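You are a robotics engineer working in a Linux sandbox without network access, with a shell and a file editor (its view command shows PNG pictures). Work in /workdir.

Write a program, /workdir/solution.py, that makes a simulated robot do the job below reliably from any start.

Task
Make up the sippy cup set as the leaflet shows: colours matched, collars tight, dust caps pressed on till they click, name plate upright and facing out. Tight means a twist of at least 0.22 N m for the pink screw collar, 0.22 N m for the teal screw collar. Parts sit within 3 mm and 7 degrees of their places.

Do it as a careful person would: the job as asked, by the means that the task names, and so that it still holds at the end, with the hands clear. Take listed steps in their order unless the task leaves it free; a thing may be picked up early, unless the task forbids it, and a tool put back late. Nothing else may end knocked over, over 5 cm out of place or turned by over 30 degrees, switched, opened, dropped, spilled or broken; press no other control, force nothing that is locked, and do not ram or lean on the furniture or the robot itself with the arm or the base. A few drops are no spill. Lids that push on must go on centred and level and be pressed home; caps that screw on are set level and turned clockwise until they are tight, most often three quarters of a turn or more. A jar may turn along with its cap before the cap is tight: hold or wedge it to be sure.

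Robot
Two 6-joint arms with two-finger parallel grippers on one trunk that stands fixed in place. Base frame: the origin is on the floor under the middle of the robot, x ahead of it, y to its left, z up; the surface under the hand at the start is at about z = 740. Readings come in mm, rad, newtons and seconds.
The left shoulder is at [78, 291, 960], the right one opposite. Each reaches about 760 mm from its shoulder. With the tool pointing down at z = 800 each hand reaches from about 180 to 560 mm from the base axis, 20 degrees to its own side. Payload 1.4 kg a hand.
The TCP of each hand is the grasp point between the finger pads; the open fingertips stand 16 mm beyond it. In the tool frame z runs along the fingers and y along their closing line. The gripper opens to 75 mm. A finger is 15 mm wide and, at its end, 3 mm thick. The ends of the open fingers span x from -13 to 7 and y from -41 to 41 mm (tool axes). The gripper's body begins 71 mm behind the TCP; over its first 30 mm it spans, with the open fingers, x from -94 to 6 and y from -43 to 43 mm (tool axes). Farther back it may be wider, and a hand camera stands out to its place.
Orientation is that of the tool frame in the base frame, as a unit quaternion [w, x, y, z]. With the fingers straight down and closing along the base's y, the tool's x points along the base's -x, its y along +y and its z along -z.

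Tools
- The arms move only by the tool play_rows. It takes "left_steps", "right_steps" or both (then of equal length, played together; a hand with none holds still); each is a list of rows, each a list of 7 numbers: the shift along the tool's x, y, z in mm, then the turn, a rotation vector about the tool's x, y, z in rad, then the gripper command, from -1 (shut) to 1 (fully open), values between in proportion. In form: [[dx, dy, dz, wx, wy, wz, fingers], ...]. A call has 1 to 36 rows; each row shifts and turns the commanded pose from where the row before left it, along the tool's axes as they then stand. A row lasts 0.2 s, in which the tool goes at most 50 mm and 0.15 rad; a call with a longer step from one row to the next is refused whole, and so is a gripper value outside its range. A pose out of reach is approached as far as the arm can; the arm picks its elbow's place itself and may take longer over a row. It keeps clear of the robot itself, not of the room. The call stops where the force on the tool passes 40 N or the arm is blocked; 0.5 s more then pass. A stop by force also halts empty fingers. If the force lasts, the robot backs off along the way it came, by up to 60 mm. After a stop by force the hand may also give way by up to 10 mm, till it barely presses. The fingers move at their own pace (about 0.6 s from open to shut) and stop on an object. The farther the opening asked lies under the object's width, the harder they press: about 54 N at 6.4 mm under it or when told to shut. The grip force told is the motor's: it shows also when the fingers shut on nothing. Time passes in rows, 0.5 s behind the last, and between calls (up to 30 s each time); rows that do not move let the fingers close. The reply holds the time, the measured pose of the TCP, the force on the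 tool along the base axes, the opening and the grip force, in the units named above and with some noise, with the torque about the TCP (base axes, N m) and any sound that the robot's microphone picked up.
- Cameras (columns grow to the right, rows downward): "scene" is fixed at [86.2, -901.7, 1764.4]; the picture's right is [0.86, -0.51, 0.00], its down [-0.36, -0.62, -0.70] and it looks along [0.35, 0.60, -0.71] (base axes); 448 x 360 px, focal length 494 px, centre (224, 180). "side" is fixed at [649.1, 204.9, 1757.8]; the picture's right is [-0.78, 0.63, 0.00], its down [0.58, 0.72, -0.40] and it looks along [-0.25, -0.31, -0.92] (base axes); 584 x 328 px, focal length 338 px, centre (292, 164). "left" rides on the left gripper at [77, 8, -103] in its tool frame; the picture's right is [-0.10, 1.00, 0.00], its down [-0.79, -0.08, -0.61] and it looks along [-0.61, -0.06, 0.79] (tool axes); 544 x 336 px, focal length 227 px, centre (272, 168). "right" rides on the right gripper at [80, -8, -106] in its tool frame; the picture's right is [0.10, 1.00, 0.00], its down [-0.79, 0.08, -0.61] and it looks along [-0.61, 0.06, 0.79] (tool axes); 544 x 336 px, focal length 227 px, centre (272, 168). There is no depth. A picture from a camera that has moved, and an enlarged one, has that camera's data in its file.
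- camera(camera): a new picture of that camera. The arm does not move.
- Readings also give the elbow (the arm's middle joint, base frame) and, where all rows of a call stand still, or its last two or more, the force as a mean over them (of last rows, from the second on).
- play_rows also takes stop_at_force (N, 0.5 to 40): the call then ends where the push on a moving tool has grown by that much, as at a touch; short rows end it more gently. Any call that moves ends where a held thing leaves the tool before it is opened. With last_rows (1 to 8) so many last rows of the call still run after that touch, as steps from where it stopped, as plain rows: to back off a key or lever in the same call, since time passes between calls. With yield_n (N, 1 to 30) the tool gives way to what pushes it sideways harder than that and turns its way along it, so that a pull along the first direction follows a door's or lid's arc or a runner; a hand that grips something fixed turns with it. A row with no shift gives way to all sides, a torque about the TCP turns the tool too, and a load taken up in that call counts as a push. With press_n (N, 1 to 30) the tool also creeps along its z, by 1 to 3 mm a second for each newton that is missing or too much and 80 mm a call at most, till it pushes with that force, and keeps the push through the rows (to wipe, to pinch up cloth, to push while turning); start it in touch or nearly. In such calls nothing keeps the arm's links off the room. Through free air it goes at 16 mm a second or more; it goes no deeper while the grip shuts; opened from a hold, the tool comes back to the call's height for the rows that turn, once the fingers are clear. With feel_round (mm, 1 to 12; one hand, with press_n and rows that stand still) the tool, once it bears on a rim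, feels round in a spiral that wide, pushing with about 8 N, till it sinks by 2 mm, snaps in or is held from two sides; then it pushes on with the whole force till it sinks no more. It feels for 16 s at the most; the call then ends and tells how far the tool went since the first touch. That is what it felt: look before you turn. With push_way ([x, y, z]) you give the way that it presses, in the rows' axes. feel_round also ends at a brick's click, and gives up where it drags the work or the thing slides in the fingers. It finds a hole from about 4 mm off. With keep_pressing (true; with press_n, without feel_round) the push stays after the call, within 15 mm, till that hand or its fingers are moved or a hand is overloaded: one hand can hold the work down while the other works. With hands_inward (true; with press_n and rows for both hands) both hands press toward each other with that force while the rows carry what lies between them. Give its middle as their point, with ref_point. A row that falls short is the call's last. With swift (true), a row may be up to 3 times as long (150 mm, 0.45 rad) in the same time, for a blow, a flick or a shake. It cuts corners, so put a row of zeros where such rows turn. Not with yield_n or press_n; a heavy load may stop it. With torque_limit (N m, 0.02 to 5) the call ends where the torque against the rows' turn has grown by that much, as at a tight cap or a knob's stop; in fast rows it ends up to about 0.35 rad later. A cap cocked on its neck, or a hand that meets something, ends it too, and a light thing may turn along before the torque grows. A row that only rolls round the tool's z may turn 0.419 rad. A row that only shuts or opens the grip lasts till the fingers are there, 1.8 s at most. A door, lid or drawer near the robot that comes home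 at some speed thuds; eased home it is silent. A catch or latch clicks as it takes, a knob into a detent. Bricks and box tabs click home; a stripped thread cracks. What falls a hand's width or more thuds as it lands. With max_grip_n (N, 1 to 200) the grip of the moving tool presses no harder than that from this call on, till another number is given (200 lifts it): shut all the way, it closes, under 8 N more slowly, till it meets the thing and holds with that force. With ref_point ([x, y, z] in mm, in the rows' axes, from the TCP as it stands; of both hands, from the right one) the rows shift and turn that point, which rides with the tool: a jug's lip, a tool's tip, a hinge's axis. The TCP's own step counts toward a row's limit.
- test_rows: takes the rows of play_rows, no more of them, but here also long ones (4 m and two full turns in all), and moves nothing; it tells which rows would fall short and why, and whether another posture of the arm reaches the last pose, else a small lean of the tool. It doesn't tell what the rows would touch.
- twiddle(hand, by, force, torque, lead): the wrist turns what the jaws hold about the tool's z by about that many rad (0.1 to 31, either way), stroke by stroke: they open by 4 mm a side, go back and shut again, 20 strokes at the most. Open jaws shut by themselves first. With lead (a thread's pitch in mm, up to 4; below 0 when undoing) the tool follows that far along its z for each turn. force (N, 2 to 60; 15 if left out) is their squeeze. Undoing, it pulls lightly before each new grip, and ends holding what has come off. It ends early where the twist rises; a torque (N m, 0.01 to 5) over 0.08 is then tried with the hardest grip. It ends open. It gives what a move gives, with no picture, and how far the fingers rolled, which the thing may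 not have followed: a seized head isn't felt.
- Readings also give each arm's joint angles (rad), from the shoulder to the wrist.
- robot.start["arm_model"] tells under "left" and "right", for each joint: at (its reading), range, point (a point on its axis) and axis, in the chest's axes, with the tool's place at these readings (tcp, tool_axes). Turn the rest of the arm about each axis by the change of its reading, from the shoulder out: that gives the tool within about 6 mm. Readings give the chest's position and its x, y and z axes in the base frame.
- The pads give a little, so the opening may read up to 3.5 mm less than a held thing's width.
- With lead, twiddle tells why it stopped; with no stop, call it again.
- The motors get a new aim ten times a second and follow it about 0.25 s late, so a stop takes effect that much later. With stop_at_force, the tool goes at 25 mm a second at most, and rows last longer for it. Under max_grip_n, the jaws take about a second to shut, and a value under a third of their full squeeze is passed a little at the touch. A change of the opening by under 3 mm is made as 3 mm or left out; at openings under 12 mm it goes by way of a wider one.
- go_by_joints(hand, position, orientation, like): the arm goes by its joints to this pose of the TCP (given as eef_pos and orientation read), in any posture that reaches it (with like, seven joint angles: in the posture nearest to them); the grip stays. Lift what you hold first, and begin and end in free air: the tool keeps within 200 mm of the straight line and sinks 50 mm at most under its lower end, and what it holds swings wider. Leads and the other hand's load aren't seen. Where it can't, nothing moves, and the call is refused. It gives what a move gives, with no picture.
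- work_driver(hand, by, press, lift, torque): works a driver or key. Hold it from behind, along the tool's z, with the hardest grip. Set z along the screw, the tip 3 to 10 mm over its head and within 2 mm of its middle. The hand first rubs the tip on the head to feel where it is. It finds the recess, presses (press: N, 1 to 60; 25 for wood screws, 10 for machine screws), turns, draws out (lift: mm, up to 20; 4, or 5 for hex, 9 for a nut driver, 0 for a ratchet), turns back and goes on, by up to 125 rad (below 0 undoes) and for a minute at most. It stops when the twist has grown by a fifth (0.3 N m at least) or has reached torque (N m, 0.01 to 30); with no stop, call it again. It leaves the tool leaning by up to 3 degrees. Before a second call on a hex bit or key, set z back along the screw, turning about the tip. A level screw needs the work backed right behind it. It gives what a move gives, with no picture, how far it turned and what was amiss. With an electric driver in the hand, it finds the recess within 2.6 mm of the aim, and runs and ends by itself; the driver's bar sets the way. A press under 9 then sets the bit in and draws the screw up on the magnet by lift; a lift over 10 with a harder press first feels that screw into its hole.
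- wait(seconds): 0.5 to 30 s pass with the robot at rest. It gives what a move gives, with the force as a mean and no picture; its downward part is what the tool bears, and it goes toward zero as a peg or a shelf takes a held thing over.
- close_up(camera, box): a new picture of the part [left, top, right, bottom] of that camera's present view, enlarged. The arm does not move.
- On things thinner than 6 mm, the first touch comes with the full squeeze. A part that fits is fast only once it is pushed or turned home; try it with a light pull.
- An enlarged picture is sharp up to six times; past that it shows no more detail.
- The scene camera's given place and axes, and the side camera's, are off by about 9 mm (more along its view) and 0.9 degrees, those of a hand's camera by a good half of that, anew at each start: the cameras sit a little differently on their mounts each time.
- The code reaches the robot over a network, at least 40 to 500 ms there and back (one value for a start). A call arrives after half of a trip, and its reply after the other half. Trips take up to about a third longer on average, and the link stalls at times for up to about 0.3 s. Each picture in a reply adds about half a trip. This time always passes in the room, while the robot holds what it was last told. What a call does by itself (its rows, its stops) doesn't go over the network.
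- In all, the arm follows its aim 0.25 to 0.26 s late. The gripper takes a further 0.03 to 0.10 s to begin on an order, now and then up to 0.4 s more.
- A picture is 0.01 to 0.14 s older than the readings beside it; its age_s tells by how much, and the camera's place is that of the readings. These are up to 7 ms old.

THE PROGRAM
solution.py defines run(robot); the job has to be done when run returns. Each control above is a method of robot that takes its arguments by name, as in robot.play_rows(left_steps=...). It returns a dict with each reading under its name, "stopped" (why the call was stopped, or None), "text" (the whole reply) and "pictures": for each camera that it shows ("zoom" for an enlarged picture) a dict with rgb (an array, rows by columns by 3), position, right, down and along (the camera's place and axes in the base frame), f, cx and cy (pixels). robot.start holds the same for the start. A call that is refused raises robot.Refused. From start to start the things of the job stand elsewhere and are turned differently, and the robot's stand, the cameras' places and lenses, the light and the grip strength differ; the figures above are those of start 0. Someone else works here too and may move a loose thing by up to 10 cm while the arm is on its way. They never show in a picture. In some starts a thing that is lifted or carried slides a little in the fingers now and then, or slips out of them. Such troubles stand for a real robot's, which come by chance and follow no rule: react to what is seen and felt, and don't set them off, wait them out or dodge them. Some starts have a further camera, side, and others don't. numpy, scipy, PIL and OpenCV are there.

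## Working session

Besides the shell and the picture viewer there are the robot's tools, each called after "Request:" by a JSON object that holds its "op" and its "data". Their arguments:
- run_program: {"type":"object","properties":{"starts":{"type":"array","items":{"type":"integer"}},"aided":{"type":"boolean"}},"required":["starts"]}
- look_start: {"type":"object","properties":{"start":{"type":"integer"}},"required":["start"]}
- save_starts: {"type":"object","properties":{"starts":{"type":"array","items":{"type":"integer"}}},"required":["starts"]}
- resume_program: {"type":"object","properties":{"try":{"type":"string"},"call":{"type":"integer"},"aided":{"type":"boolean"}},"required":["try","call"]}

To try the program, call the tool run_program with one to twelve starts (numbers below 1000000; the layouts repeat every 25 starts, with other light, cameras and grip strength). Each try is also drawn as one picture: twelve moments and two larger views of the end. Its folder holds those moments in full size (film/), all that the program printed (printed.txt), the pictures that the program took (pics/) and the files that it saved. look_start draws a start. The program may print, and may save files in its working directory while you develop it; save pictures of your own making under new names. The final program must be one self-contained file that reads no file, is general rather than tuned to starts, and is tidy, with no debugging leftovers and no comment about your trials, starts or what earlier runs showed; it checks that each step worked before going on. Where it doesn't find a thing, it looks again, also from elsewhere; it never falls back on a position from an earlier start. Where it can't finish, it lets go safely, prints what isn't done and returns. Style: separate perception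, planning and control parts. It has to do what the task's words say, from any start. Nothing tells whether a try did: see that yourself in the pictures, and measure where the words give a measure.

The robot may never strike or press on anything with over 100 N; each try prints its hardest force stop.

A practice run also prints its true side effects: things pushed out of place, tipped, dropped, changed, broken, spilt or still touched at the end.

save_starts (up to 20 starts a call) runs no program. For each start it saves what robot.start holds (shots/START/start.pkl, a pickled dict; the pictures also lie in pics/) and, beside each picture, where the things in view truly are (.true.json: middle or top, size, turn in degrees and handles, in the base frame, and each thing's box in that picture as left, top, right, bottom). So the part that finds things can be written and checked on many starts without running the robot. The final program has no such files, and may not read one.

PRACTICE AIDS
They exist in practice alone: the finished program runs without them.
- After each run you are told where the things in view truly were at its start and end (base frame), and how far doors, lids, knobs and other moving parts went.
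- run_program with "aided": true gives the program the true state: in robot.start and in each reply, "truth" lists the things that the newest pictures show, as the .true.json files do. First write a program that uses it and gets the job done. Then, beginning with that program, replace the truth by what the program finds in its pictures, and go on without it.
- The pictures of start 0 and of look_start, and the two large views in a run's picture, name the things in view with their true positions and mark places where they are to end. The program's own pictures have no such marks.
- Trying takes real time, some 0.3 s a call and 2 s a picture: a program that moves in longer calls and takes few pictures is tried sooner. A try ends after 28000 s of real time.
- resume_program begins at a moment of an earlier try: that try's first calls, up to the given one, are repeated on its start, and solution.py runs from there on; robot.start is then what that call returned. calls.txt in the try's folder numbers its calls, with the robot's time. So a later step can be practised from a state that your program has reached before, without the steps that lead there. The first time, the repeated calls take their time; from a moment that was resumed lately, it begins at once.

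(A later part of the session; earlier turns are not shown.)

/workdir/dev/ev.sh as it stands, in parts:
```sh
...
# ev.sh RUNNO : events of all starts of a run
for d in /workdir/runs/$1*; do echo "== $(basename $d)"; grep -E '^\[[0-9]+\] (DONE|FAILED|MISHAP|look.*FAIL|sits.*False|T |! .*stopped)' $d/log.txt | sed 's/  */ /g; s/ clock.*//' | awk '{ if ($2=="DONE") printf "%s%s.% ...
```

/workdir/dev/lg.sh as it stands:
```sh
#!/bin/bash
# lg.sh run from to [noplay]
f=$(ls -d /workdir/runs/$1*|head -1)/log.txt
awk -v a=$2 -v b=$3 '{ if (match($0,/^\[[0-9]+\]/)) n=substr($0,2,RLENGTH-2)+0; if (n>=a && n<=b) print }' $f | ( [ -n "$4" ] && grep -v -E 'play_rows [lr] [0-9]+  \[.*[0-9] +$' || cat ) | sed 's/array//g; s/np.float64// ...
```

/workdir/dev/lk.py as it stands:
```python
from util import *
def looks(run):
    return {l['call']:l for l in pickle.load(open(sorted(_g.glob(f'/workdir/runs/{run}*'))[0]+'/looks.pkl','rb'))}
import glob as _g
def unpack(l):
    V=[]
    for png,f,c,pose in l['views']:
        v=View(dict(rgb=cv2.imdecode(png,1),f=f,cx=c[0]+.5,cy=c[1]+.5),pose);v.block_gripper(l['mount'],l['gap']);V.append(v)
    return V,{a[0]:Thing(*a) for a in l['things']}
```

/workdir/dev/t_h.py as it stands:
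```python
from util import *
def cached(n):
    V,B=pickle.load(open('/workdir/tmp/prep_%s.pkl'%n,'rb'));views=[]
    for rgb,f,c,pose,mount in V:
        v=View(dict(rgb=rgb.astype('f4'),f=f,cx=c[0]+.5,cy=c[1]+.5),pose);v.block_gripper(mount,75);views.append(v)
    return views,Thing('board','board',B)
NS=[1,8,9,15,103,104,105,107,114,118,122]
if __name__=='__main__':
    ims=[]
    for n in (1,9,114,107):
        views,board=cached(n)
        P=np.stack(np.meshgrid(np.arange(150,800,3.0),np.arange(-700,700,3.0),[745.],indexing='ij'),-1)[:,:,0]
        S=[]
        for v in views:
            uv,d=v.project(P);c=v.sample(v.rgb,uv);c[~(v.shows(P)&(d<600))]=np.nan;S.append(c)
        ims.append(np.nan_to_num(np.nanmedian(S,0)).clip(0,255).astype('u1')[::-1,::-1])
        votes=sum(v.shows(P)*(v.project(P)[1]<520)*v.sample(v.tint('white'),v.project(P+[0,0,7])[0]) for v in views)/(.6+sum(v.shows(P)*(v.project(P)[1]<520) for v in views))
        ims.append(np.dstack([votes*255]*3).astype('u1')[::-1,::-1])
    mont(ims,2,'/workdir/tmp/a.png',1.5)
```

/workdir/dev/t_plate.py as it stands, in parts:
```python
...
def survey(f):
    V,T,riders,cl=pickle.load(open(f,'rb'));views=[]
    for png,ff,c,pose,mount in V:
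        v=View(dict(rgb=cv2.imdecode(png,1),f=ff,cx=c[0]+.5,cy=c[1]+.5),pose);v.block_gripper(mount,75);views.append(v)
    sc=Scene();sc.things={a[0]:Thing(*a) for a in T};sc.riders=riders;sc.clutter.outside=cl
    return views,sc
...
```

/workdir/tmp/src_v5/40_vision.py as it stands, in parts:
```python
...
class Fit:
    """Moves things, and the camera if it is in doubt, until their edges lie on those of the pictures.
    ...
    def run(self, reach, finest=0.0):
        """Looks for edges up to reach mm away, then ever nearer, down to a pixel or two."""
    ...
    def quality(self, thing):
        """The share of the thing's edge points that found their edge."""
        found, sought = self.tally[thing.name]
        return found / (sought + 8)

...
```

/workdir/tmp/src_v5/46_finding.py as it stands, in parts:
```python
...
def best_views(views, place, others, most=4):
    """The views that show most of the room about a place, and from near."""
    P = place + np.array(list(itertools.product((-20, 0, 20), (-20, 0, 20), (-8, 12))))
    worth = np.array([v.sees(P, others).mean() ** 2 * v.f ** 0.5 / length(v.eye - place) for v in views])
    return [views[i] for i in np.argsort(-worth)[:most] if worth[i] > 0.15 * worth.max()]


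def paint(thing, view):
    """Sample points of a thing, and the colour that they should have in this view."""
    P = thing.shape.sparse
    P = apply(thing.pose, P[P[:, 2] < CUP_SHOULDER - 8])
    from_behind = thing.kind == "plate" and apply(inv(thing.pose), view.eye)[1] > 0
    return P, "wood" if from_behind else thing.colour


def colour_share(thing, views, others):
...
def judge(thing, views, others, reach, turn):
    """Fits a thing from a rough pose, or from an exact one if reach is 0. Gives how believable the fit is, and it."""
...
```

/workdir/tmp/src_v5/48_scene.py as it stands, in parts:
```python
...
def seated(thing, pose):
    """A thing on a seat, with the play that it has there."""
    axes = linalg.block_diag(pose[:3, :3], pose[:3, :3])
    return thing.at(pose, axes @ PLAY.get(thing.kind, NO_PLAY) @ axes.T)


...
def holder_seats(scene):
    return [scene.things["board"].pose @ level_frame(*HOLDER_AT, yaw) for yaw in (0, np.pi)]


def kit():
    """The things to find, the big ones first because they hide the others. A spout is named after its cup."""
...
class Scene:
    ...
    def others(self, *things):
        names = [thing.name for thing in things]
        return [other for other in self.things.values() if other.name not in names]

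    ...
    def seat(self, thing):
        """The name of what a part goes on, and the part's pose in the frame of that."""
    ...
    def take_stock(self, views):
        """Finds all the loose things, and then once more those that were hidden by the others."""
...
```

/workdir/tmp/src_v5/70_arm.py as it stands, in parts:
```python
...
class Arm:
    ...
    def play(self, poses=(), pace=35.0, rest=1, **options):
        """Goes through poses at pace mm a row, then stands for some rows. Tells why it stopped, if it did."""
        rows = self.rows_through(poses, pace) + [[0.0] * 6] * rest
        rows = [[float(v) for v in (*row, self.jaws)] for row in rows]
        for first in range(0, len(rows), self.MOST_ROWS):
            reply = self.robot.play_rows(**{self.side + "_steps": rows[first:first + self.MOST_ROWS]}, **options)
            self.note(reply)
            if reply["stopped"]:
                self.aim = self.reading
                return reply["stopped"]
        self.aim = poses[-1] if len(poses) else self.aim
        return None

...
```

View /workdir/tmp/a.png

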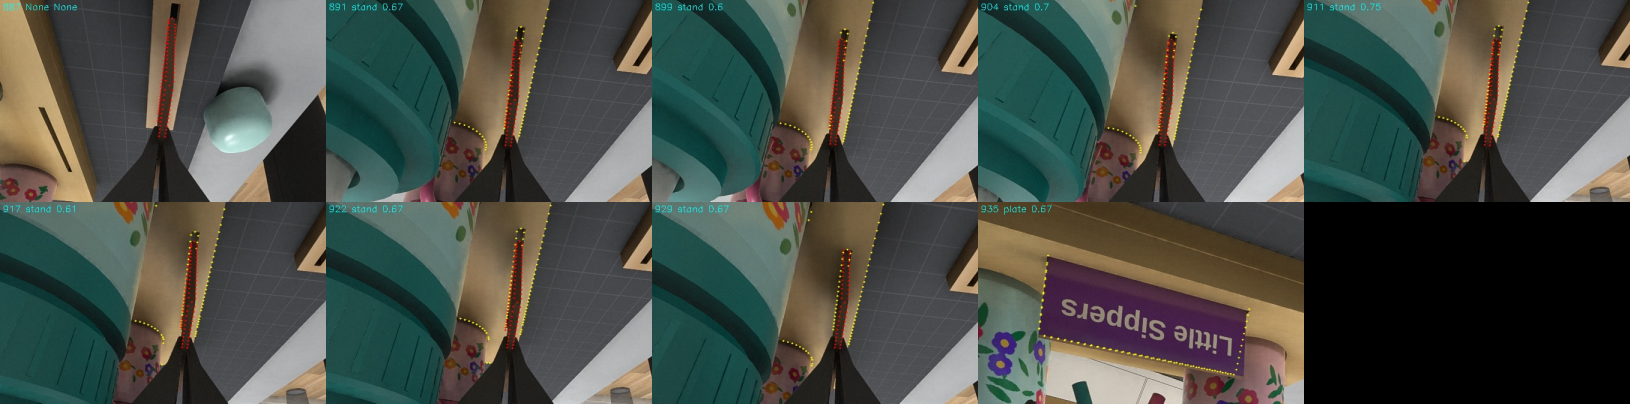

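```bash
cd /workdir; W=200 dev/lg.sh 025_start127 700 790 | grep -v "look r dtool.*| plate\|line_up" | awk 'NR<75'
```

```text
[700] r 3 {'max_grip_n': 35} [415.4 -285.3 795.5] F [0.1 -0.4 -0.2] M [-0.01 -0.01 0.0] gap 2.4 31.9 
[701] r 3 [415.6 -285.5 816.8] F [0.7 1 -2.2] M [0.01 -0.05 0.01] gap 2.4 32.7 
[703] look r dtool [-0.4 0.3 -0.3] | held 0.51 [0.3 0.1 0.2 0.2 0 0.3]
[703] > set_down 'stand' [488.2 -217.1 761.6]
[703] > travel 'right' [488.6 -219.3 834.1]
[704] r 8 [496.1 -214.1 835.8] F [1.1 -0.4 1.8] M [-0.02 0.07 0.03] gap 2.4 32.6 
[705] r 2 [501 -216.3 832.7] F [-8.2 -1.3 -0.1] M [-0.02 0.01 -0.01] gap 2.4 32.5 
[707] look r dtool [0.4 2.3 0.3] | stand 0.71 [0.5 0.9 -0 -0 0 -0.5] [528.7 -215.7 749.5] | held 0.51 [-0.1 0.2 -0 -0.1 0.1 -0 ]
[708] r 2 [500.2 -216.4 832.9] F [0 0.1 0.4] M [0.02 -0.04 0.03] gap 2.4 32.3 
[709] r 2 [500.1 -216.4 832.8] F [-1.1 -0.3 1 ] M [0.04 0.02 0.04] gap 2.4 31.6 
[710] r 2 [499.1 -217.4 832.2] F [1.5 1.2 0.1] M [0.03 -0.03 0.02] gap 2.4 32.6 
[712] look r dtool [0 -0 -0.1] | stand 0.7 [0 0.2 -0 -0 0 0 ] [528.7 -215.5 749.5] | held 0.48 [-0.1 -0 0.1 0.1 0 0 ]
[712] > lower 17.5  'miss' [0.7 0.1 -5.8 0.2 -0.2 -0.1]
[713] r 3 [497.3 -218.9 828.4] F [7.1 1.4 -0.8] M [-0.04 0.04 0.01] gap 2.4 32.3 
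[714] r 3 [498.5 -218.4 827.7] F [-3.5 -0.7 0.6] M [-0.01 0.03 0.02] gap 2.4 32.2 
[715] r 2 [500.4 -216.8 827.4] F [-5.4 -1 0.2] M [-0.02 0.0 0.03] gap 2.4 32.0 
[717] look r dtool [-0.1 -1.4 0.4] | stand 0.76 [0.1 -0 -0 -0 0 -0 ] [528.8 -215.6 749.5] | held 0.54 [0.1 0.1 0.3 -0 0 0 ]
[718] r 2 [499.3 -217.9 829 ] F [6.3 1 -0.8] M [-0.06 -0.01 -0.02] gap 2.4 32.3 
[719] r 2 [499.5 -218.1 829.3] F [5.5 1.8 -1.1] M [-0.01 -0.02 -0.03] gap 2.4 31.8 
[720] r 2 [498.9 -216.9 829.7] F [5.7 1 -0.5] M [0.0 0.08 0.0] gap 2.4 32.3 
[721] r 2 [498.8 -216.9 829.7] F [5.4 1.4 -0.9] M [-0.02 0.02 -0.09] gap 2.4 32.1 
[722] r 2 [499.4 -216.8 830.2] F [-1 -0.6 -1.3] M [-0.03 0.01 -0.05] gap 2.4 32.2 
[723] r 2 [499.4 -217.7 830.3] F [1.5 0.7 -2.3] M [-0.04 0.01 0.0] gap 2.4 31.9 
[725] look r dtool [0.1 1.5 -0.6] | stand 0.62 [0 -0.3 -0 -0 -0 -0 ] [528.8 -215.9 749.5] | held 0.45 [-0.1 -0.3 -0 0.2 0.1 0.2]
[726] r 2 [500.2 -218.7 831.6] F [-2.5 0 -1.8] M [0.03 -0.03 0.0] gap 2.4 32.6 
[727] r 2 [500.4 -219.6 831.6] F [0.6 1.2 -0.1] M [0.0 0.0 -0.03] gap 2.4 32.3 
[728] r 2 [500.4 -219.6 831.6] F [1.3 0.8 0.7] M [-0.02 0.02 -0.06] gap 2.4 32.5 
[729] r 2 [497.9 -219.6 829.9] F [5.4 0.9 0.3] M [0.0 0.0 -0.03] gap 2.4 31.8 
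[730] r 2 [498 -219.3 830.4] F [5.7 1.2 -0.6] M [-0.03 0.02 -0.06] gap 2.4 32.4 
[731] r 2 [498.9 -219.8 830.9] F [-1.2 0.3 -1.2] M [0.03 -0.02 -0.02] gap 2.4 32.1 
[733] look r dtool [-0.3 -0 -0 ] | stand 0.69 [-0.1 0 -0 -0 -0 0 ] [528.7 -215.9 749.4] | held 0.51 [-0.2 0.3 0.1 -0.3 -0.1 -0.1]
[734] r 31 [502 -218 824.9] F [-5.4 -0.7 2.5] M [-0.03 -0.06 0.04] gap 2.4 32.1 
[735] r 5 [502.7 -222.7 825.2] F [-1.6 3.1 3.9] M [-0.15 -0.04 -0.02] gap 2.4 32.4 
[736] r 4 [502.5 -221.4 821.4] F [-7.9 -0.5 3.1] M [-0.04 -0.04 0.03] gap 2.4 31.9 
[736] > lower 6.0 7 'miss' [-3.4 1.3 -6.3 -1.2 0.6 -0.2]
[737] r 3 [502.3 -219.2 821.2] F [-2.3 -0.7 2 ] M [0.0 0.02 0.04] gap 2.4 32.4 
[738] r 4 [501.3 -218.9 819.9] F [4.6 0.3 8.3] M [0.29 0.0 0.01] gap 2.4 32.1 
[739] r 2 [501.6 -218.8 819.5] F [-3.6 -3 11.1] M [0.32 -0.01 0.06] gap 2.4 31.6 
[741] look r dtool [0.2 -1.7 2 ] | stand 0.59 [-0.4 -0 -0 -0 0 -0.1] [528.4 -215.9 749.4] | held 0.41 [-15.5 3.1 6.3 -2.8 -11.7 1.9]
[741] sits plate False [0.3 12.8 2.6 11.7 2.1 -1.4]
[742] r 3 [502.2 -220 826.5] F [0.9 0 -2.6] M [-0.01 -0.04 0.02] gap 2.4 32.2 
[744] look r dtool [0.1 0.5 -1.9] | stand 0.62 [0.5 0.3 0 0 0 0.1] [528.9 -215.6 749.4] | held 0.38 [-0.1 0.2 -0.2 -0.3 0 0.1]
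[745] r 2 [499.1 -224 838.6] F [-1.1 -0.2 -1.8] M [0.0 0.03 0.0] gap 2.4 31.9 
[746] r 2 [502.1 -223.6 840 ] F [-5.8 -1.2 0.3] M [0.05 0.0 -0.04] gap 2.4 31.9 
[747] r 2 [501.5 -223.7 838.4] F [0.7 0.2 1.4] M [0.04 0.01 -0.05] gap 2.4 31.9 
[748] r 2 [501.3 -224.1 837.9] F [2.3 0.3 0.7] M [-0.04 0.04 -0.03] gap 2.4 32.6 
[749] r 2 [499.7 -225.1 836.6] F [-1.6 -1 0.5] M [0.01 0.01 0.0] gap 2.4 32.2 
[750] r 2 [499.7 -225.1 836.6] F [-0.6 -0.5 1 ] M [0.0 0.06 -0.02] gap 2.4 31.9 
[751] r 2 [501.6 -223.8 838.1] F [-5.8 -2.7 -0.9] M [0.0 0.01 0.02] gap 2.4 32.2 
[753] look r dtool [0.2 0.3 0.4] | stand 0.67 [-0.2 0.1 -0 -0 0 0 ] [528.7 -215.5 749.4] | held 0.58 [14.8 -2.5 2.6 3.7 13.7 -2.3]
[754] r 3 [502.5 -224.2 839.9] F [-1.1 -0.2 0.8] M [-0.04 0.0 -0.05] gap 2.4 32.5 
[755] r 2 [502 -224.7 839.3] F [-3.4 0.4 0.3] M [-0.04 0.0 -0.03] gap 2.4 32.4 
[756] r 2 [500.5 -225.2 838.6] F [2.2 1 0.9] M [-0.04 0.01 -0.05] gap 2.4 32.7 
[757] r 2 [500.5 -224.7 838.6] F [-2.9 -0.4 -1.1] M [-0.06 0.01 -0.04] gap 2.4 32.3 
[759] look r dtool [0.4 -0.5 0.1] | stand 0.58 [-0 -0.4 -0 -0 -0 0 ] [528.7 -215.9 749.4] | held 0.53 [-0 -0.5 -0.2 0.3 0.2 0.4]
[761] look r dtool [0 0 -0.] | stand 0.58 [-0 -0 -0 -0 -0 0.] [528.7 -216 749.4] | held 0.52 [0.1 -0 -0.2 -0 0.1 0 ]
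[762] r 2 [501.1 -224.6 837.7] F [-8.4 -0.4 -1 ] M [-0.08 -0.01 0.0] gap 2.4 32.3 
[763] r 2 [501.1 -224.5 838 ] F [1.3 0.9 0.6] M [-0.02 -0.01 -0.02] gap 2.4 32.6 
[764] r 2 [500 -224.2 837.4] F [3.6 -0.2 -0.3] M [-0.06 0.01 -0.05] gap 2.4 32.4 
[765] r 2 [500 -224.2 837.4] F [3.6 0.3 -0.4] M [-0.03 -0.05 -0.02] gap 2.4 32.4 
[766] r 2 [498.1 -224.2 837.3] F [2.7 1.1 -0.8] M [-0.05 0.03 -0.05] gap 2.4 32.3 
[767] r 2 [499.4 -223.7 838.4] F [-2.3 -0.8 -1.3] M [-0.02 -0.03 0.0] gap 2.4 32.4 
[768] r 2 [499.7 -224.2 838.3] F [1.6 -0.1 0.1] M [-0.03 -0.01 -0.03] gap 2.4 32.3 
[769] r 31 [499.7 -223.5 830.2] F [-5.6 0.2 -0.1] M [0.04 0.01 -0.02] gap 2.4 31.9 
[770] r 5 [501.3 -231.2 830.5] F [1.9 0.5 1 ] M [0.01 -0.01 -0.01] gap 2.4 32.5 
[771] r 4 [499.9 -227.1 827.3] F [-5.5 -1.2 0.1] M [0.01 -0.02 0.04] gap 2.4 32.2 
[771] > lower 6.0 10 'miss' [0.3 2.2 -4.7 -1.4 0.1 -0.1]
[772] r 3 [499.9 -222.5 826.8] F [-2.6 -0.8 1 ] M [0.01 0.06 0.02] gap 2.4 32.2 
[773] r 3 [500.8 -223 823.5] F [-5.7 -1.4 0.4] M [0.02 0.04 0.01] gap 2.4 32.3 
[775] look r dtool [0.2 -0.5 -0.4] | stand 0.66 [0.2 -0.4 0 -0 0 -0.1] [528.8 -216.4 749.4] | held 0.47 [0.1 0.5 -0.2 -0.3 -0 -0.4]
[775] sits plate True [-0.2 -1.4 0.4 0.4 0.4 0.6]
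[775] > withdraw right
[776] r 2 [500.9 -223 823.7] F [-1.2 0.4 -1 ] M [-0.02 -0.01 -0.04] gap 23.2 0.0 
[777] r 5 [503.3 -233.3 869.5] F [-0.7 0.4 -1.8] M [0.02 -0.03 -0.01] gap 23.2 0.1 
```

```bash
cd /workdir; for s in 127 128 129 131 132 134 135 136 137 139; do echo "== $s"; grep -B3 -A12 "> lower 6.0" runs/025_start$s/log.txt | grep "r 3[0-9] \|l 3[0-9] \|lower 6.0\|sits plate\|look . .*| plate" | sed 's/  */ /g; s/array//g; s/play_rows //; s/M \[.*//; s/| stand.*//' | cut -c1-130; done
```

```text
== 127
== 128
== 129
== 131
== 132
== 134
== 135
== 136
== 137
== 139
```

```bash
cd /workdir; for s in 127 128 129 131 132 134 135 136 137 139; do echo "== $s"; grep "lower (6.0\|sits plate" runs/025_start$s/log.txt | sed 's/  */ /g; s/array//g; s/play_rows //; s/M \[.*//; s/| stand.*//; s/[(),]//g' | cut -c1-130; done
```

```text
== 127
[736] > lower 6.0 7 'miss' [-3.4 1.3 -6.3 -1.2 0.6 -0.2]
[741] sits plate False [ 0.3 12.8 2.6 11.7 2.1 -1.4]
[771] > lower 6.0 10 'miss' [ 0.3 2.2 -4.7 -1.4 0.1 -0.1]
[775] sits plate True [-0.2 -1.4 0.4 0.4 0.4 0.6]
[781] sits plate False [ 1.9 -5.6 6.8 -9.1 -0.8 1.7]
[781] sits plate False [ 1.9 -5.6 6.8 -9.1 -0.8 1.7]
[817] > lower 6.0 7 'miss' [ 0.  -0.3 -4.  -2.1 -0.  -0.8]
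[821] sits plate True [-0.5 0.6 0.5 0.7 0.3 0.1]
[827] sits plate True [ 0.7 -0.7 -0.3 0.3 -0.3 0.8]
== 128
[985] > lower 6.0 7 'miss' [-0.9 -1.4 -5.4 -2.  0.3 -0.3]
[990] sits plate True [0.1 0.3 0.1 0.5 0.6 0.1]
[997] sits plate True [ 0.5 -0.3 -0. 0.1 -1.1 0.9]
== 129
[1132] > lower 6.0 7 'miss' [-1.  0.3 -6.7 -1.6 0.6 -0.4]
[1137] sits plate False [ 0.6 1.2 6.7 0.6 -0.2 -0.4]
[1149] > lower 6.0 10 'miss' [-0.1 -1.3 -1.8 -2.4 0.2 -0.3]
[1152] sits plate True [-1. 0.8 -1.7 0.9 0.4 0. ]
[1158] sits plate True [ 1.2 -0.4 -0.6 0.5 -0.9 1.3]
== 131
[1046] > lower 6.0 7 'miss' [-2.1 -2.8 -5.9 -2.8 0.3 -0.3]
[1051] sits plate False [ 1.4 1.1 9.3 4.2 -3.1 -0.6]
[1084] > lower 6.0 10 'miss' [ 0.7 3.6 -4.1 -1.3 -0.6 -0.1]
[1089] sits plate True [ 0.1 -1.4 1.6 -0.2 0.9 -0.2]
[1098] sits plate False [ 2.2 -9.8 7. -9.5 -1. 1.9]
[1098] sits plate False [ 2.2 -9.8 7. -9.5 -1. 1.9]
[1153] > lower 6.0 7 'miss' [-0.4 -0.6 -4.  -2.  -0.2 -0.3]
[1158] sits plate True [ 0.4 -0.9 -0.6 0. 0.6 -0.3]
[1167] sits plate True [ 1.2 -0.5 -0.4 0.3 -0.6 0.7]
== 132
[997] > lower 6.0 7 'miss' [-1.  -2.7 -1.8 -2.3 0.3 0.1]
[1000] sits plate True [-0. 0.6 -0.1 1.4 -0. 0.1]
[1006] sits plate True [ 0. -0.4 -0. 0.1 -0.5 0.9]
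== 134
[1095] > lower 6.0 7 'miss' [ 0.5 -1.6 -1.2 -2.3 0.  -0.5]
[1098] sits plate True [-1.1 0.8 -1.9 1. 0. 0.3]
[1104] sits plate True [ 0. -0.3 -0.1 -0. 3.3 0.3]
== 135
[925] > lower 6.0 7 'miss' [-0.4 -1.4 -3.1 -2.1 0.3 -0. ]
[929] sits plate True [ 0. 0.1 0.6 0.7 -0.1 0.3]
[935] sits plate False [-8. -0.7 -1.4 -0. 19.4 0.9]
[935] sits plate False [-8. -0.7 -1.4 -0. 19.4 0.9]
[961] sits plate False [-10.7 -1. -3.6 -0.5 16.9 -0.3]
[987] sits plate False [-8.7 -0.8 -4.2 0. 14.3 -0.3]
== 136
[922] > lower 6.0 7 'miss' [ 0.1 1.6 -3.2 1.9 0.1 0.5]
[926] sits plate True [ 0. 0.4 -0. -0.7 0.2 -0. ]
[932] sits plate True [ 1. 1.1 -0.2 0.2 -0.8 0.6]
== 137
[937] > lower 6.0 7 'miss' [-2.1 3.9 -7.7 2.5 0.6 0.3]
[944] sits plate False [ 1.7 -2.9 8.8 -1.1 -1.2 -0.5]
[962] > lower 6.0 10 'miss' [-0.2 1.3 -4.4 2.2 -0.  0. ]
[967] sits plate True [-0.1 0.1 -1.8 -0.3 0.5 -0.2]
[974] sits plate True [ 0.7 0.4 -0.3 0.1 -0.3 0.2]
== 139
[1166] > lower 6.0 7 'miss' [ 0.5 -0.6 -4.4 -2.2 0.2 -0.3]
[1171] sits plate True [-0.8 -2.2 2.1 -1.8 1.9 -0.4]
[1178] sits plate True [ 0.9 -0.5 -0.2 -0.1 -4.4 0.1]
```

```bash
cd /workdir/dev; cat t_look.py t_plate.py t_plan.py; ls ../runs/025_start135/survey*; grep "find plate" ../runs/025_start135/log.txt
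```

```text
from lk import *
# replays logged looks with the present code: python3 t_look.py RUN calls [fixstand]
L=looks(sys.argv[1]);ims=[];cs=[int(c) for c in sys.argv[2].split(',')]
import glob
R=sorted(glob.glob('/workdir/runs/%s*'%sys.argv[1]))[0]
def D(A,B): return difference(A,B)*[1,1,1,57.3,57.3,57.3]
np.set_printoptions(precision=1)
S0=pickle.load(open(sorted(glob.glob(R+'/state_*'),key=lambda f:int(f.split('_')[-1][:-4]))[0],'rb'));stand0=[a for a in S0['things'] if a[0]=='stand'][0][2]
for c in cs:
    l=L[c];V,T=unpack(l);sc=Scene();sc.things={a[0]:Thing(*a) for a in l['before']}
    st=max((f for f in glob.glob(R+'/state_*') if int(f.split('_')[-1][:-4])<c),key=lambda f:int(f.split('_')[-1][:-4]));S=pickle.load(open(st,'rb'))
    sc.riders={k:v for k,v in S['riders'].items() if k in sc.things};sc.things['stand'].pose=stand0;sc.things['stand'].doubt=spread((2.5,2.5,.1),(.05,.05,2));sc.carry_riders()
    e=Eye.__new__(Eye);e.scene=sc;t=sc.things[l['target']];p0=t.pose;cam=V[1].pose;load=[]
    if l['held']: h=l['held'];load=[Thing(h[0],h[1],cam@inv(l['mount'])@h[2],None,h[3])]
    t0=time.time();d=locate_camera(V[1],sc.things['board'],sc.others()+load,spread(1.5,.3));o='%d %s cam %s'%(c,t.name,D(V[1].pose,cam)[:3])
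    if sc.is_on_stand(t): q,d=e.follow(sc.stack(sc.things['stand']),PUSHED,V[1:],load,d);o+=' | stand %.2f %s cam %s'%(q,D(sc.things['stand'].pose,stand0),D(V[1].pose,cam)[:3])
    V[0].pose=V[1].pose;p0=t.pose
    q,d=e.follow(sc.stack(t) if t.kind=='cup' else [t],() if t.name in sc.riders else PUSHED,V,load,d);o+=' | %.2f %s cam %s T%.1f'%(q,D(t.pose,p0),D(V[1].pose,cam)[:3],time.time()-t0);print(o.replace('  ',' '))
    k=sc.stack(t) if t.kind=='cup' else [t];w=grouped(k);ims.append(overlay(V[0],[w],sc.others(*k)+load,1,7))
mont(ims,3,'/workdir/tmp/a.png',1,cs)
from t_h import *
import glob
def survey(f):
    V,T,riders,cl=pickle.load(open(f,'rb'));views=[]
    for png,ff,c,pose,mount in V:
        v=View(dict(rgb=cv2.imdecode(png,1),f=ff,cx=c[0]+.5,cy=c[1]+.5),pose);v.block_gripper(mount,75);views.append(v)
    sc=Scene();sc.things={a[0]:Thing(*a) for a in T};sc.riders=riders;sc.clutter.outside=cl
    return views,sc
if __name__=='__main__':
  S=[(n,cached(n)[0],{a[0]:Thing(*a) for a in pickle.load(open('/workdir/tmp/world_%d.pkl'%n,'rb'))}) for n in NS]
  for f in sorted(glob.glob('/workdir/runs/022_start[78]/survey_*.pkl')):
    v,sc=survey(f);S.append((f[18:],v,sc.things))
  ims=[]
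  for n,views,T in S:
    others=[t for t in T.values() if t.kind!='plate'];o=''
    for yaw in(0,np.pi):
        p=Thing('plate','plate',T['board'].pose@level_frame(*HOLDER_AT,yaw),spread((1,.3,.2),(2,.1,.3)),'purple');p.pivot=np.zeros(3)
        near=best_views(views,p.middle,others);cs=colour_share(p,near,others);p0=p.pose
        q=Fit(near,[p],others).run(2).quality(p)
        o+=' | q%.2f c%.2f %s'%(q,cs,(difference(p.pose,p0)*[1,1,1,57,57,57]).round(1)[[0,1,4]])+' '.join('%s%.1f'%(paint(p,v)[1][0],colour_share(p,[v],others)) for v in near)
    print(n,o)
from t_h import *
st=start(0);chest=frame(st['chest position'],np.array(st['chest axes']).T)
def world(n):
    views,board=cached(n);sc=Scene();sc.clutter=Clutter(views)
    sc.things={a[0]:Thing(*a) for a in pickle.load(open('/workdir/tmp/world_%d.pkl'%n,'rb'))}
    if 'plate' not in sc.things: sc.put(Thing('plate','plate',board.pose@frame(HOLDER_AT),colour='purple'))
    return sc
def dry(sc):
    PL={s:Planner(Linkage(st['arm_model'][s],chest),sc) for s in('left','right')};S=sc.things['stand'].pose;o='';t0=time.time()
    for nm in ['teal cup','pink cup','teal ring','pink ring','teal spout','pink spout','teal collar','pink collar','plate','teal cap','pink cap']:
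        if nm not in sc.things: o+=' | %s MISSING'%nm;continue
        t=sc.things[nm];k=t.kind
        g=S@frame((0,SLOT_Y,SLOT_FLOOR)) if k=='plate' else S@frame((*WELLS[nm[:4]],WELL_FLOOR+{'cup':0,'ring':40.5,'spout':104.3,'collar':105.5,'cap':116}[k]))
        o+=' | '+nm[0]+nm[5:8]+' '
        for i in range(4):
            m=plan_move(t,g,sc,PL)
            if m is None: o+='NONE';break
            f=m.grasp.family;o+=m.side[0]+str(f[1])+('s%d'%f[2] if f[2] else '')+('R' if f[3] else '')+('' if m.final else ',');t.pose=m.pose
            if m.final: break
        t.pose=g
        if k=='collar':
            c,(gr,a)=PL['right'].turn(t,-STROKE);o+=' T%.0f/%s c%.0f'%(-a/DEG,gr and gr.family[1],c);t.pose=shifted(g,-5.5*UP)
            r=sc.things.get(nm[:4]+' ring')
            if r:
                p=r.pose;w=[]
                for a in(-85,-45,-10,45,85):
                    r.pose=turned(p,-UP*a*DEG);c,(gr,b)=PL['right'].turn(r,a*DEG);w.append('%.0f'%(b/DEG))
                r.pose=p;o+=' R'+'/'.join(w)+' v%.0f'%PL['right'].viewpoint(r)[0]
        if k=='cap': c,gr=PL['right'].best(t,POKES);o+=' P%s c%.0f'%(gr.family[1],c)
        if k=='plate': o+=' v%.0f'%PL['right'].viewpoint(t,t.pose[:3,1])[0]
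    return o+' T%.0f'%(time.time()-t0)
if __name__=='__main__':
    for n in NS[int(sys.argv[1])::2]: print(n,dry(world(n)),flush=True)
../runs/025_start135/survey_1013.pkl
../runs/025_start135/survey_1055.pkl
../runs/025_start135/survey_1097.pkl
../runs/025_start135/survey_1129.pkl
../runs/025_start135/survey_26.pkl
../runs/025_start135/survey_365.pkl
../runs/025_start135/survey_961.pkl
../runs/025_start135/survey_987.pkl
[26] find plate [ 364.9 -390.   749. ] 0 was None
[961] find plate [ 437.3 -320.9  757.4] 17 was [ 439.4 -320.3  760. ]
[1013] find plate [ 364.9 -390.1  749. ] 2 was [ 439.2 -320.5  756.8]
[1055] find plate [ 364.8 -389.8  745.4] 5 was [ 365.5 -390.   749.1]
[1097] find plate [ 361.  -389.4  747.3] 3 was [ 365.6 -391.6  750.2]
[1129] find plate [ 360.4 -386.9  741.1] 5 was [ 361.  -389.4  747.3]
```

```bash
cd /workdir/dev; cat > /tmp/t.py <<'E'
from t_plate import *
ims=[]
for f in ['025_start135/survey_961','025_start135/survey_1013','025_start135/survey_1055','025_start135/survey_26']+[x[14:-4] for x in sorted(glob.glob('/workdir/runs/025_start12[789]/survey_*.pkl'))]:
    v,sc=survey('/workdir/runs/%s.pkl'%f)
    if 'stand' not in sc.things: sc.take_stock(v)
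    p=[t for t in kit() if t.kind=='plate'][0];others=sc.others(p);o=f
    for nm,pose in zip('hHs',holder_seats(sc)+[sc.things['stand'].pose@sc.seat(p)[1]]):
        g=seated(p,pose);near=best_views(v,g.middle,others)
        if not near: continue
        s,t=judge(g,near,others,0,2);o+=' | %s %.2f q%.2f '%(nm,s,Fit(near,[t],others).run(2).quality(t))+' '.join('%s%.1f'%(paint(t,w)[1][0],colour_share(t,[w],others)) for w in near)
    print(o)
E
./py /tmp/t.py
```

```text
025_start135/survey_961 | h 0.00 q0.26 p0.0 p0.0 p0.0 | H 0.21 q0.27 w0.7 w0.7 w0.6 | s 0.46 q0.48 p0.7 p0.7 p0.7 p0.7
025_start135/survey_1013 | h 0.00 q0.33 p0.0 p0.0 p0.0 | H 0.24 q0.34 w0.7 w0.7 w0.6 | s 0.46 q0.48 p0.7 p0.7 p0.7 p0.5
025_start135/survey_1055 | h 0.00 q0.31 p0.0 p0.0 p0.0 | H 0.23 q0.31 w0.7 w0.7 w0.5 | s 0.45 q0.47 p0.7 p0.7 p0.7 p0.6
025_start135/survey_26 | h 0.56 q0.60 p0.7 p0.8 p0.7 p0.6 | H 0.07 q0.60 w0.0 w0.0 w0.1 w0.1 | s 0.00 q0.07 p0.0 p0.0 p0.0 p0.0
025_start127/survey_109 | h 0.47 q0.49 p0.8 p0.8 p0.8 p0.7 | H 0.05 q0.48 w0.0 w0.0 w0.0 w0.0 | s 0.00 q0.08 p0.0 p0.0 p0.0 p0.0
025_start127/survey_135 | h 0.47 q0.49 p0.8 p0.8 p0.8 p0.7 | H 0.05 q0.49 w0.0 w0.0 w0.0 w0.0 | s 0.00 q0.09 p0.0 p0.0 p0.0 p0.0
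025_start127/survey_161 | h 0.47 q0.48 p0.8 p0.8 p0.8 p0.7 | H 0.05 q0.47 w0.0 w0.0 w0.0 w0.0 | s 0.00 q0.09 p0.0 p0.0 p0.0 p0.0
025_start127/survey_187 | h 0.46 q0.48 p0.8 p0.7 p0.8 p0.7 | H 0.05 q0.48 w0.0 w0.0 w0.0 w0.0 | s 0.00 q0.09 p0.0 p0.0 p0.0 p0.0
025_start127/survey_213 | h 0.48 q0.50 p0.8 p0.8 p0.8 p0.7 | H 0.05 q0.50 w0.0 w0.0 w0.0 w0.0 | s 0.00 q0.10 p0.0 p0.0 p0.0 p0.0
025_start127/survey_239 | h 0.44 q0.48 p0.8 p0.8 p0.8 p0.7 | H 0.05 q0.47 w0.0 w0.0 w0.0 w0.0 | s 0.00 q0.09 p0.0 p0.0 p0.0 p0.0
025_start127/survey_26 | h 0.45 q0.48 p0.8 p0.8 p0.8 p0.7 | H 0.05 q0.48 w0.0 w0.0 w0.0 w0.0 | s 0.00 q0.09 p0.0 p0.0 p0.0 p0.0
025_start128/survey_1160 | h 0.00 q0.07 p0.0 p0.0 p0.0 p0.0 | H 0.08 q0.08 w0.5 w0.5 w0.5 w0.4 | s 0.43 q0.44 p0.7 p0.7 p0.7 p0.7
025_start128/survey_1212 | h 0.00 q0.06 p0.0 p0.0 p0.0 p0.0 | H 0.07 q0.07 w0.5 w0.5 w0.4 w0.4 | s 0.33 q0.36 p0.7 p0.7 p0.7 p0.7
025_start128/survey_1263 | h 0.00 q0.06 p0.0 p0.0 p0.0 p0.0 | H 0.07 q0.07 w0.5 w0.5 w0.4 w0.4 | s 0.33 q0.34 p0.7 p0.7 p0.7 p0.7
025_start128/survey_1315 | h 0.00 q0.06 p0.0 p0.0 p0.0 p0.0 | H 0.06 q0.06 w0.5 w0.5 w0.4 w0.5 | s 0.36 q0.36 p0.7 p0.7 p0.7 p0.7
025_start128/survey_1368 | h 0.00 q0.06 p0.0 p0.0 p0.0 p0.0 | H 0.07 q0.07 w0.5 w0.5 w0.4 w0.4 | s 0.39 q0.41 p0.7 p0.7 p0.7 p0.7
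025_start128/survey_1420 | h 0.00 q0.08 p0.0 p0.0 p0.0 p0.0 | H 0.08 q0.08 w0.5 w0.5 w0.4 w0.5 | s 0.37 q0.37 p0.7 p0.7 p0.7 p0.7
025_start128/survey_26 | h 0.41 q0.42 p0.8 p0.8 p0.8 p0.7 | H 0.04 q0.42 w0.0 w0.0 w0.0 w0.0 | s 0.00 q0.11 p0.0 p0.0 p0.0 p0.0
025_start128/survey_411 | h 0.41 q0.43 p0.8 p0.8 p0.8 p0.8 | H 0.04 q0.43 w0.0 w0.0 w0.0 w0.0 | s 0.00 q0.13 p0.0 p0.0 p0.0 p0.0
025_start129/survey_258 | h 0.53 q0.58 p0.8 p0.8 p0.7 p0.7 | H 0.06 q0.58 w0.0 w0.0 w0.1 w0.0 | s 0.00 q0.13 p0.0 p0.0 p0.0 p0.0
025_start129/survey_26 | h 0.53 q0.55 p0.8 p0.8 p0.7 p0.7 | H 0.05 q0.55 w0.0 w0.0 w0.0 w0.0 | s 0.00 q0.09 p0.0 p0.0 p0.0 p0.0
```

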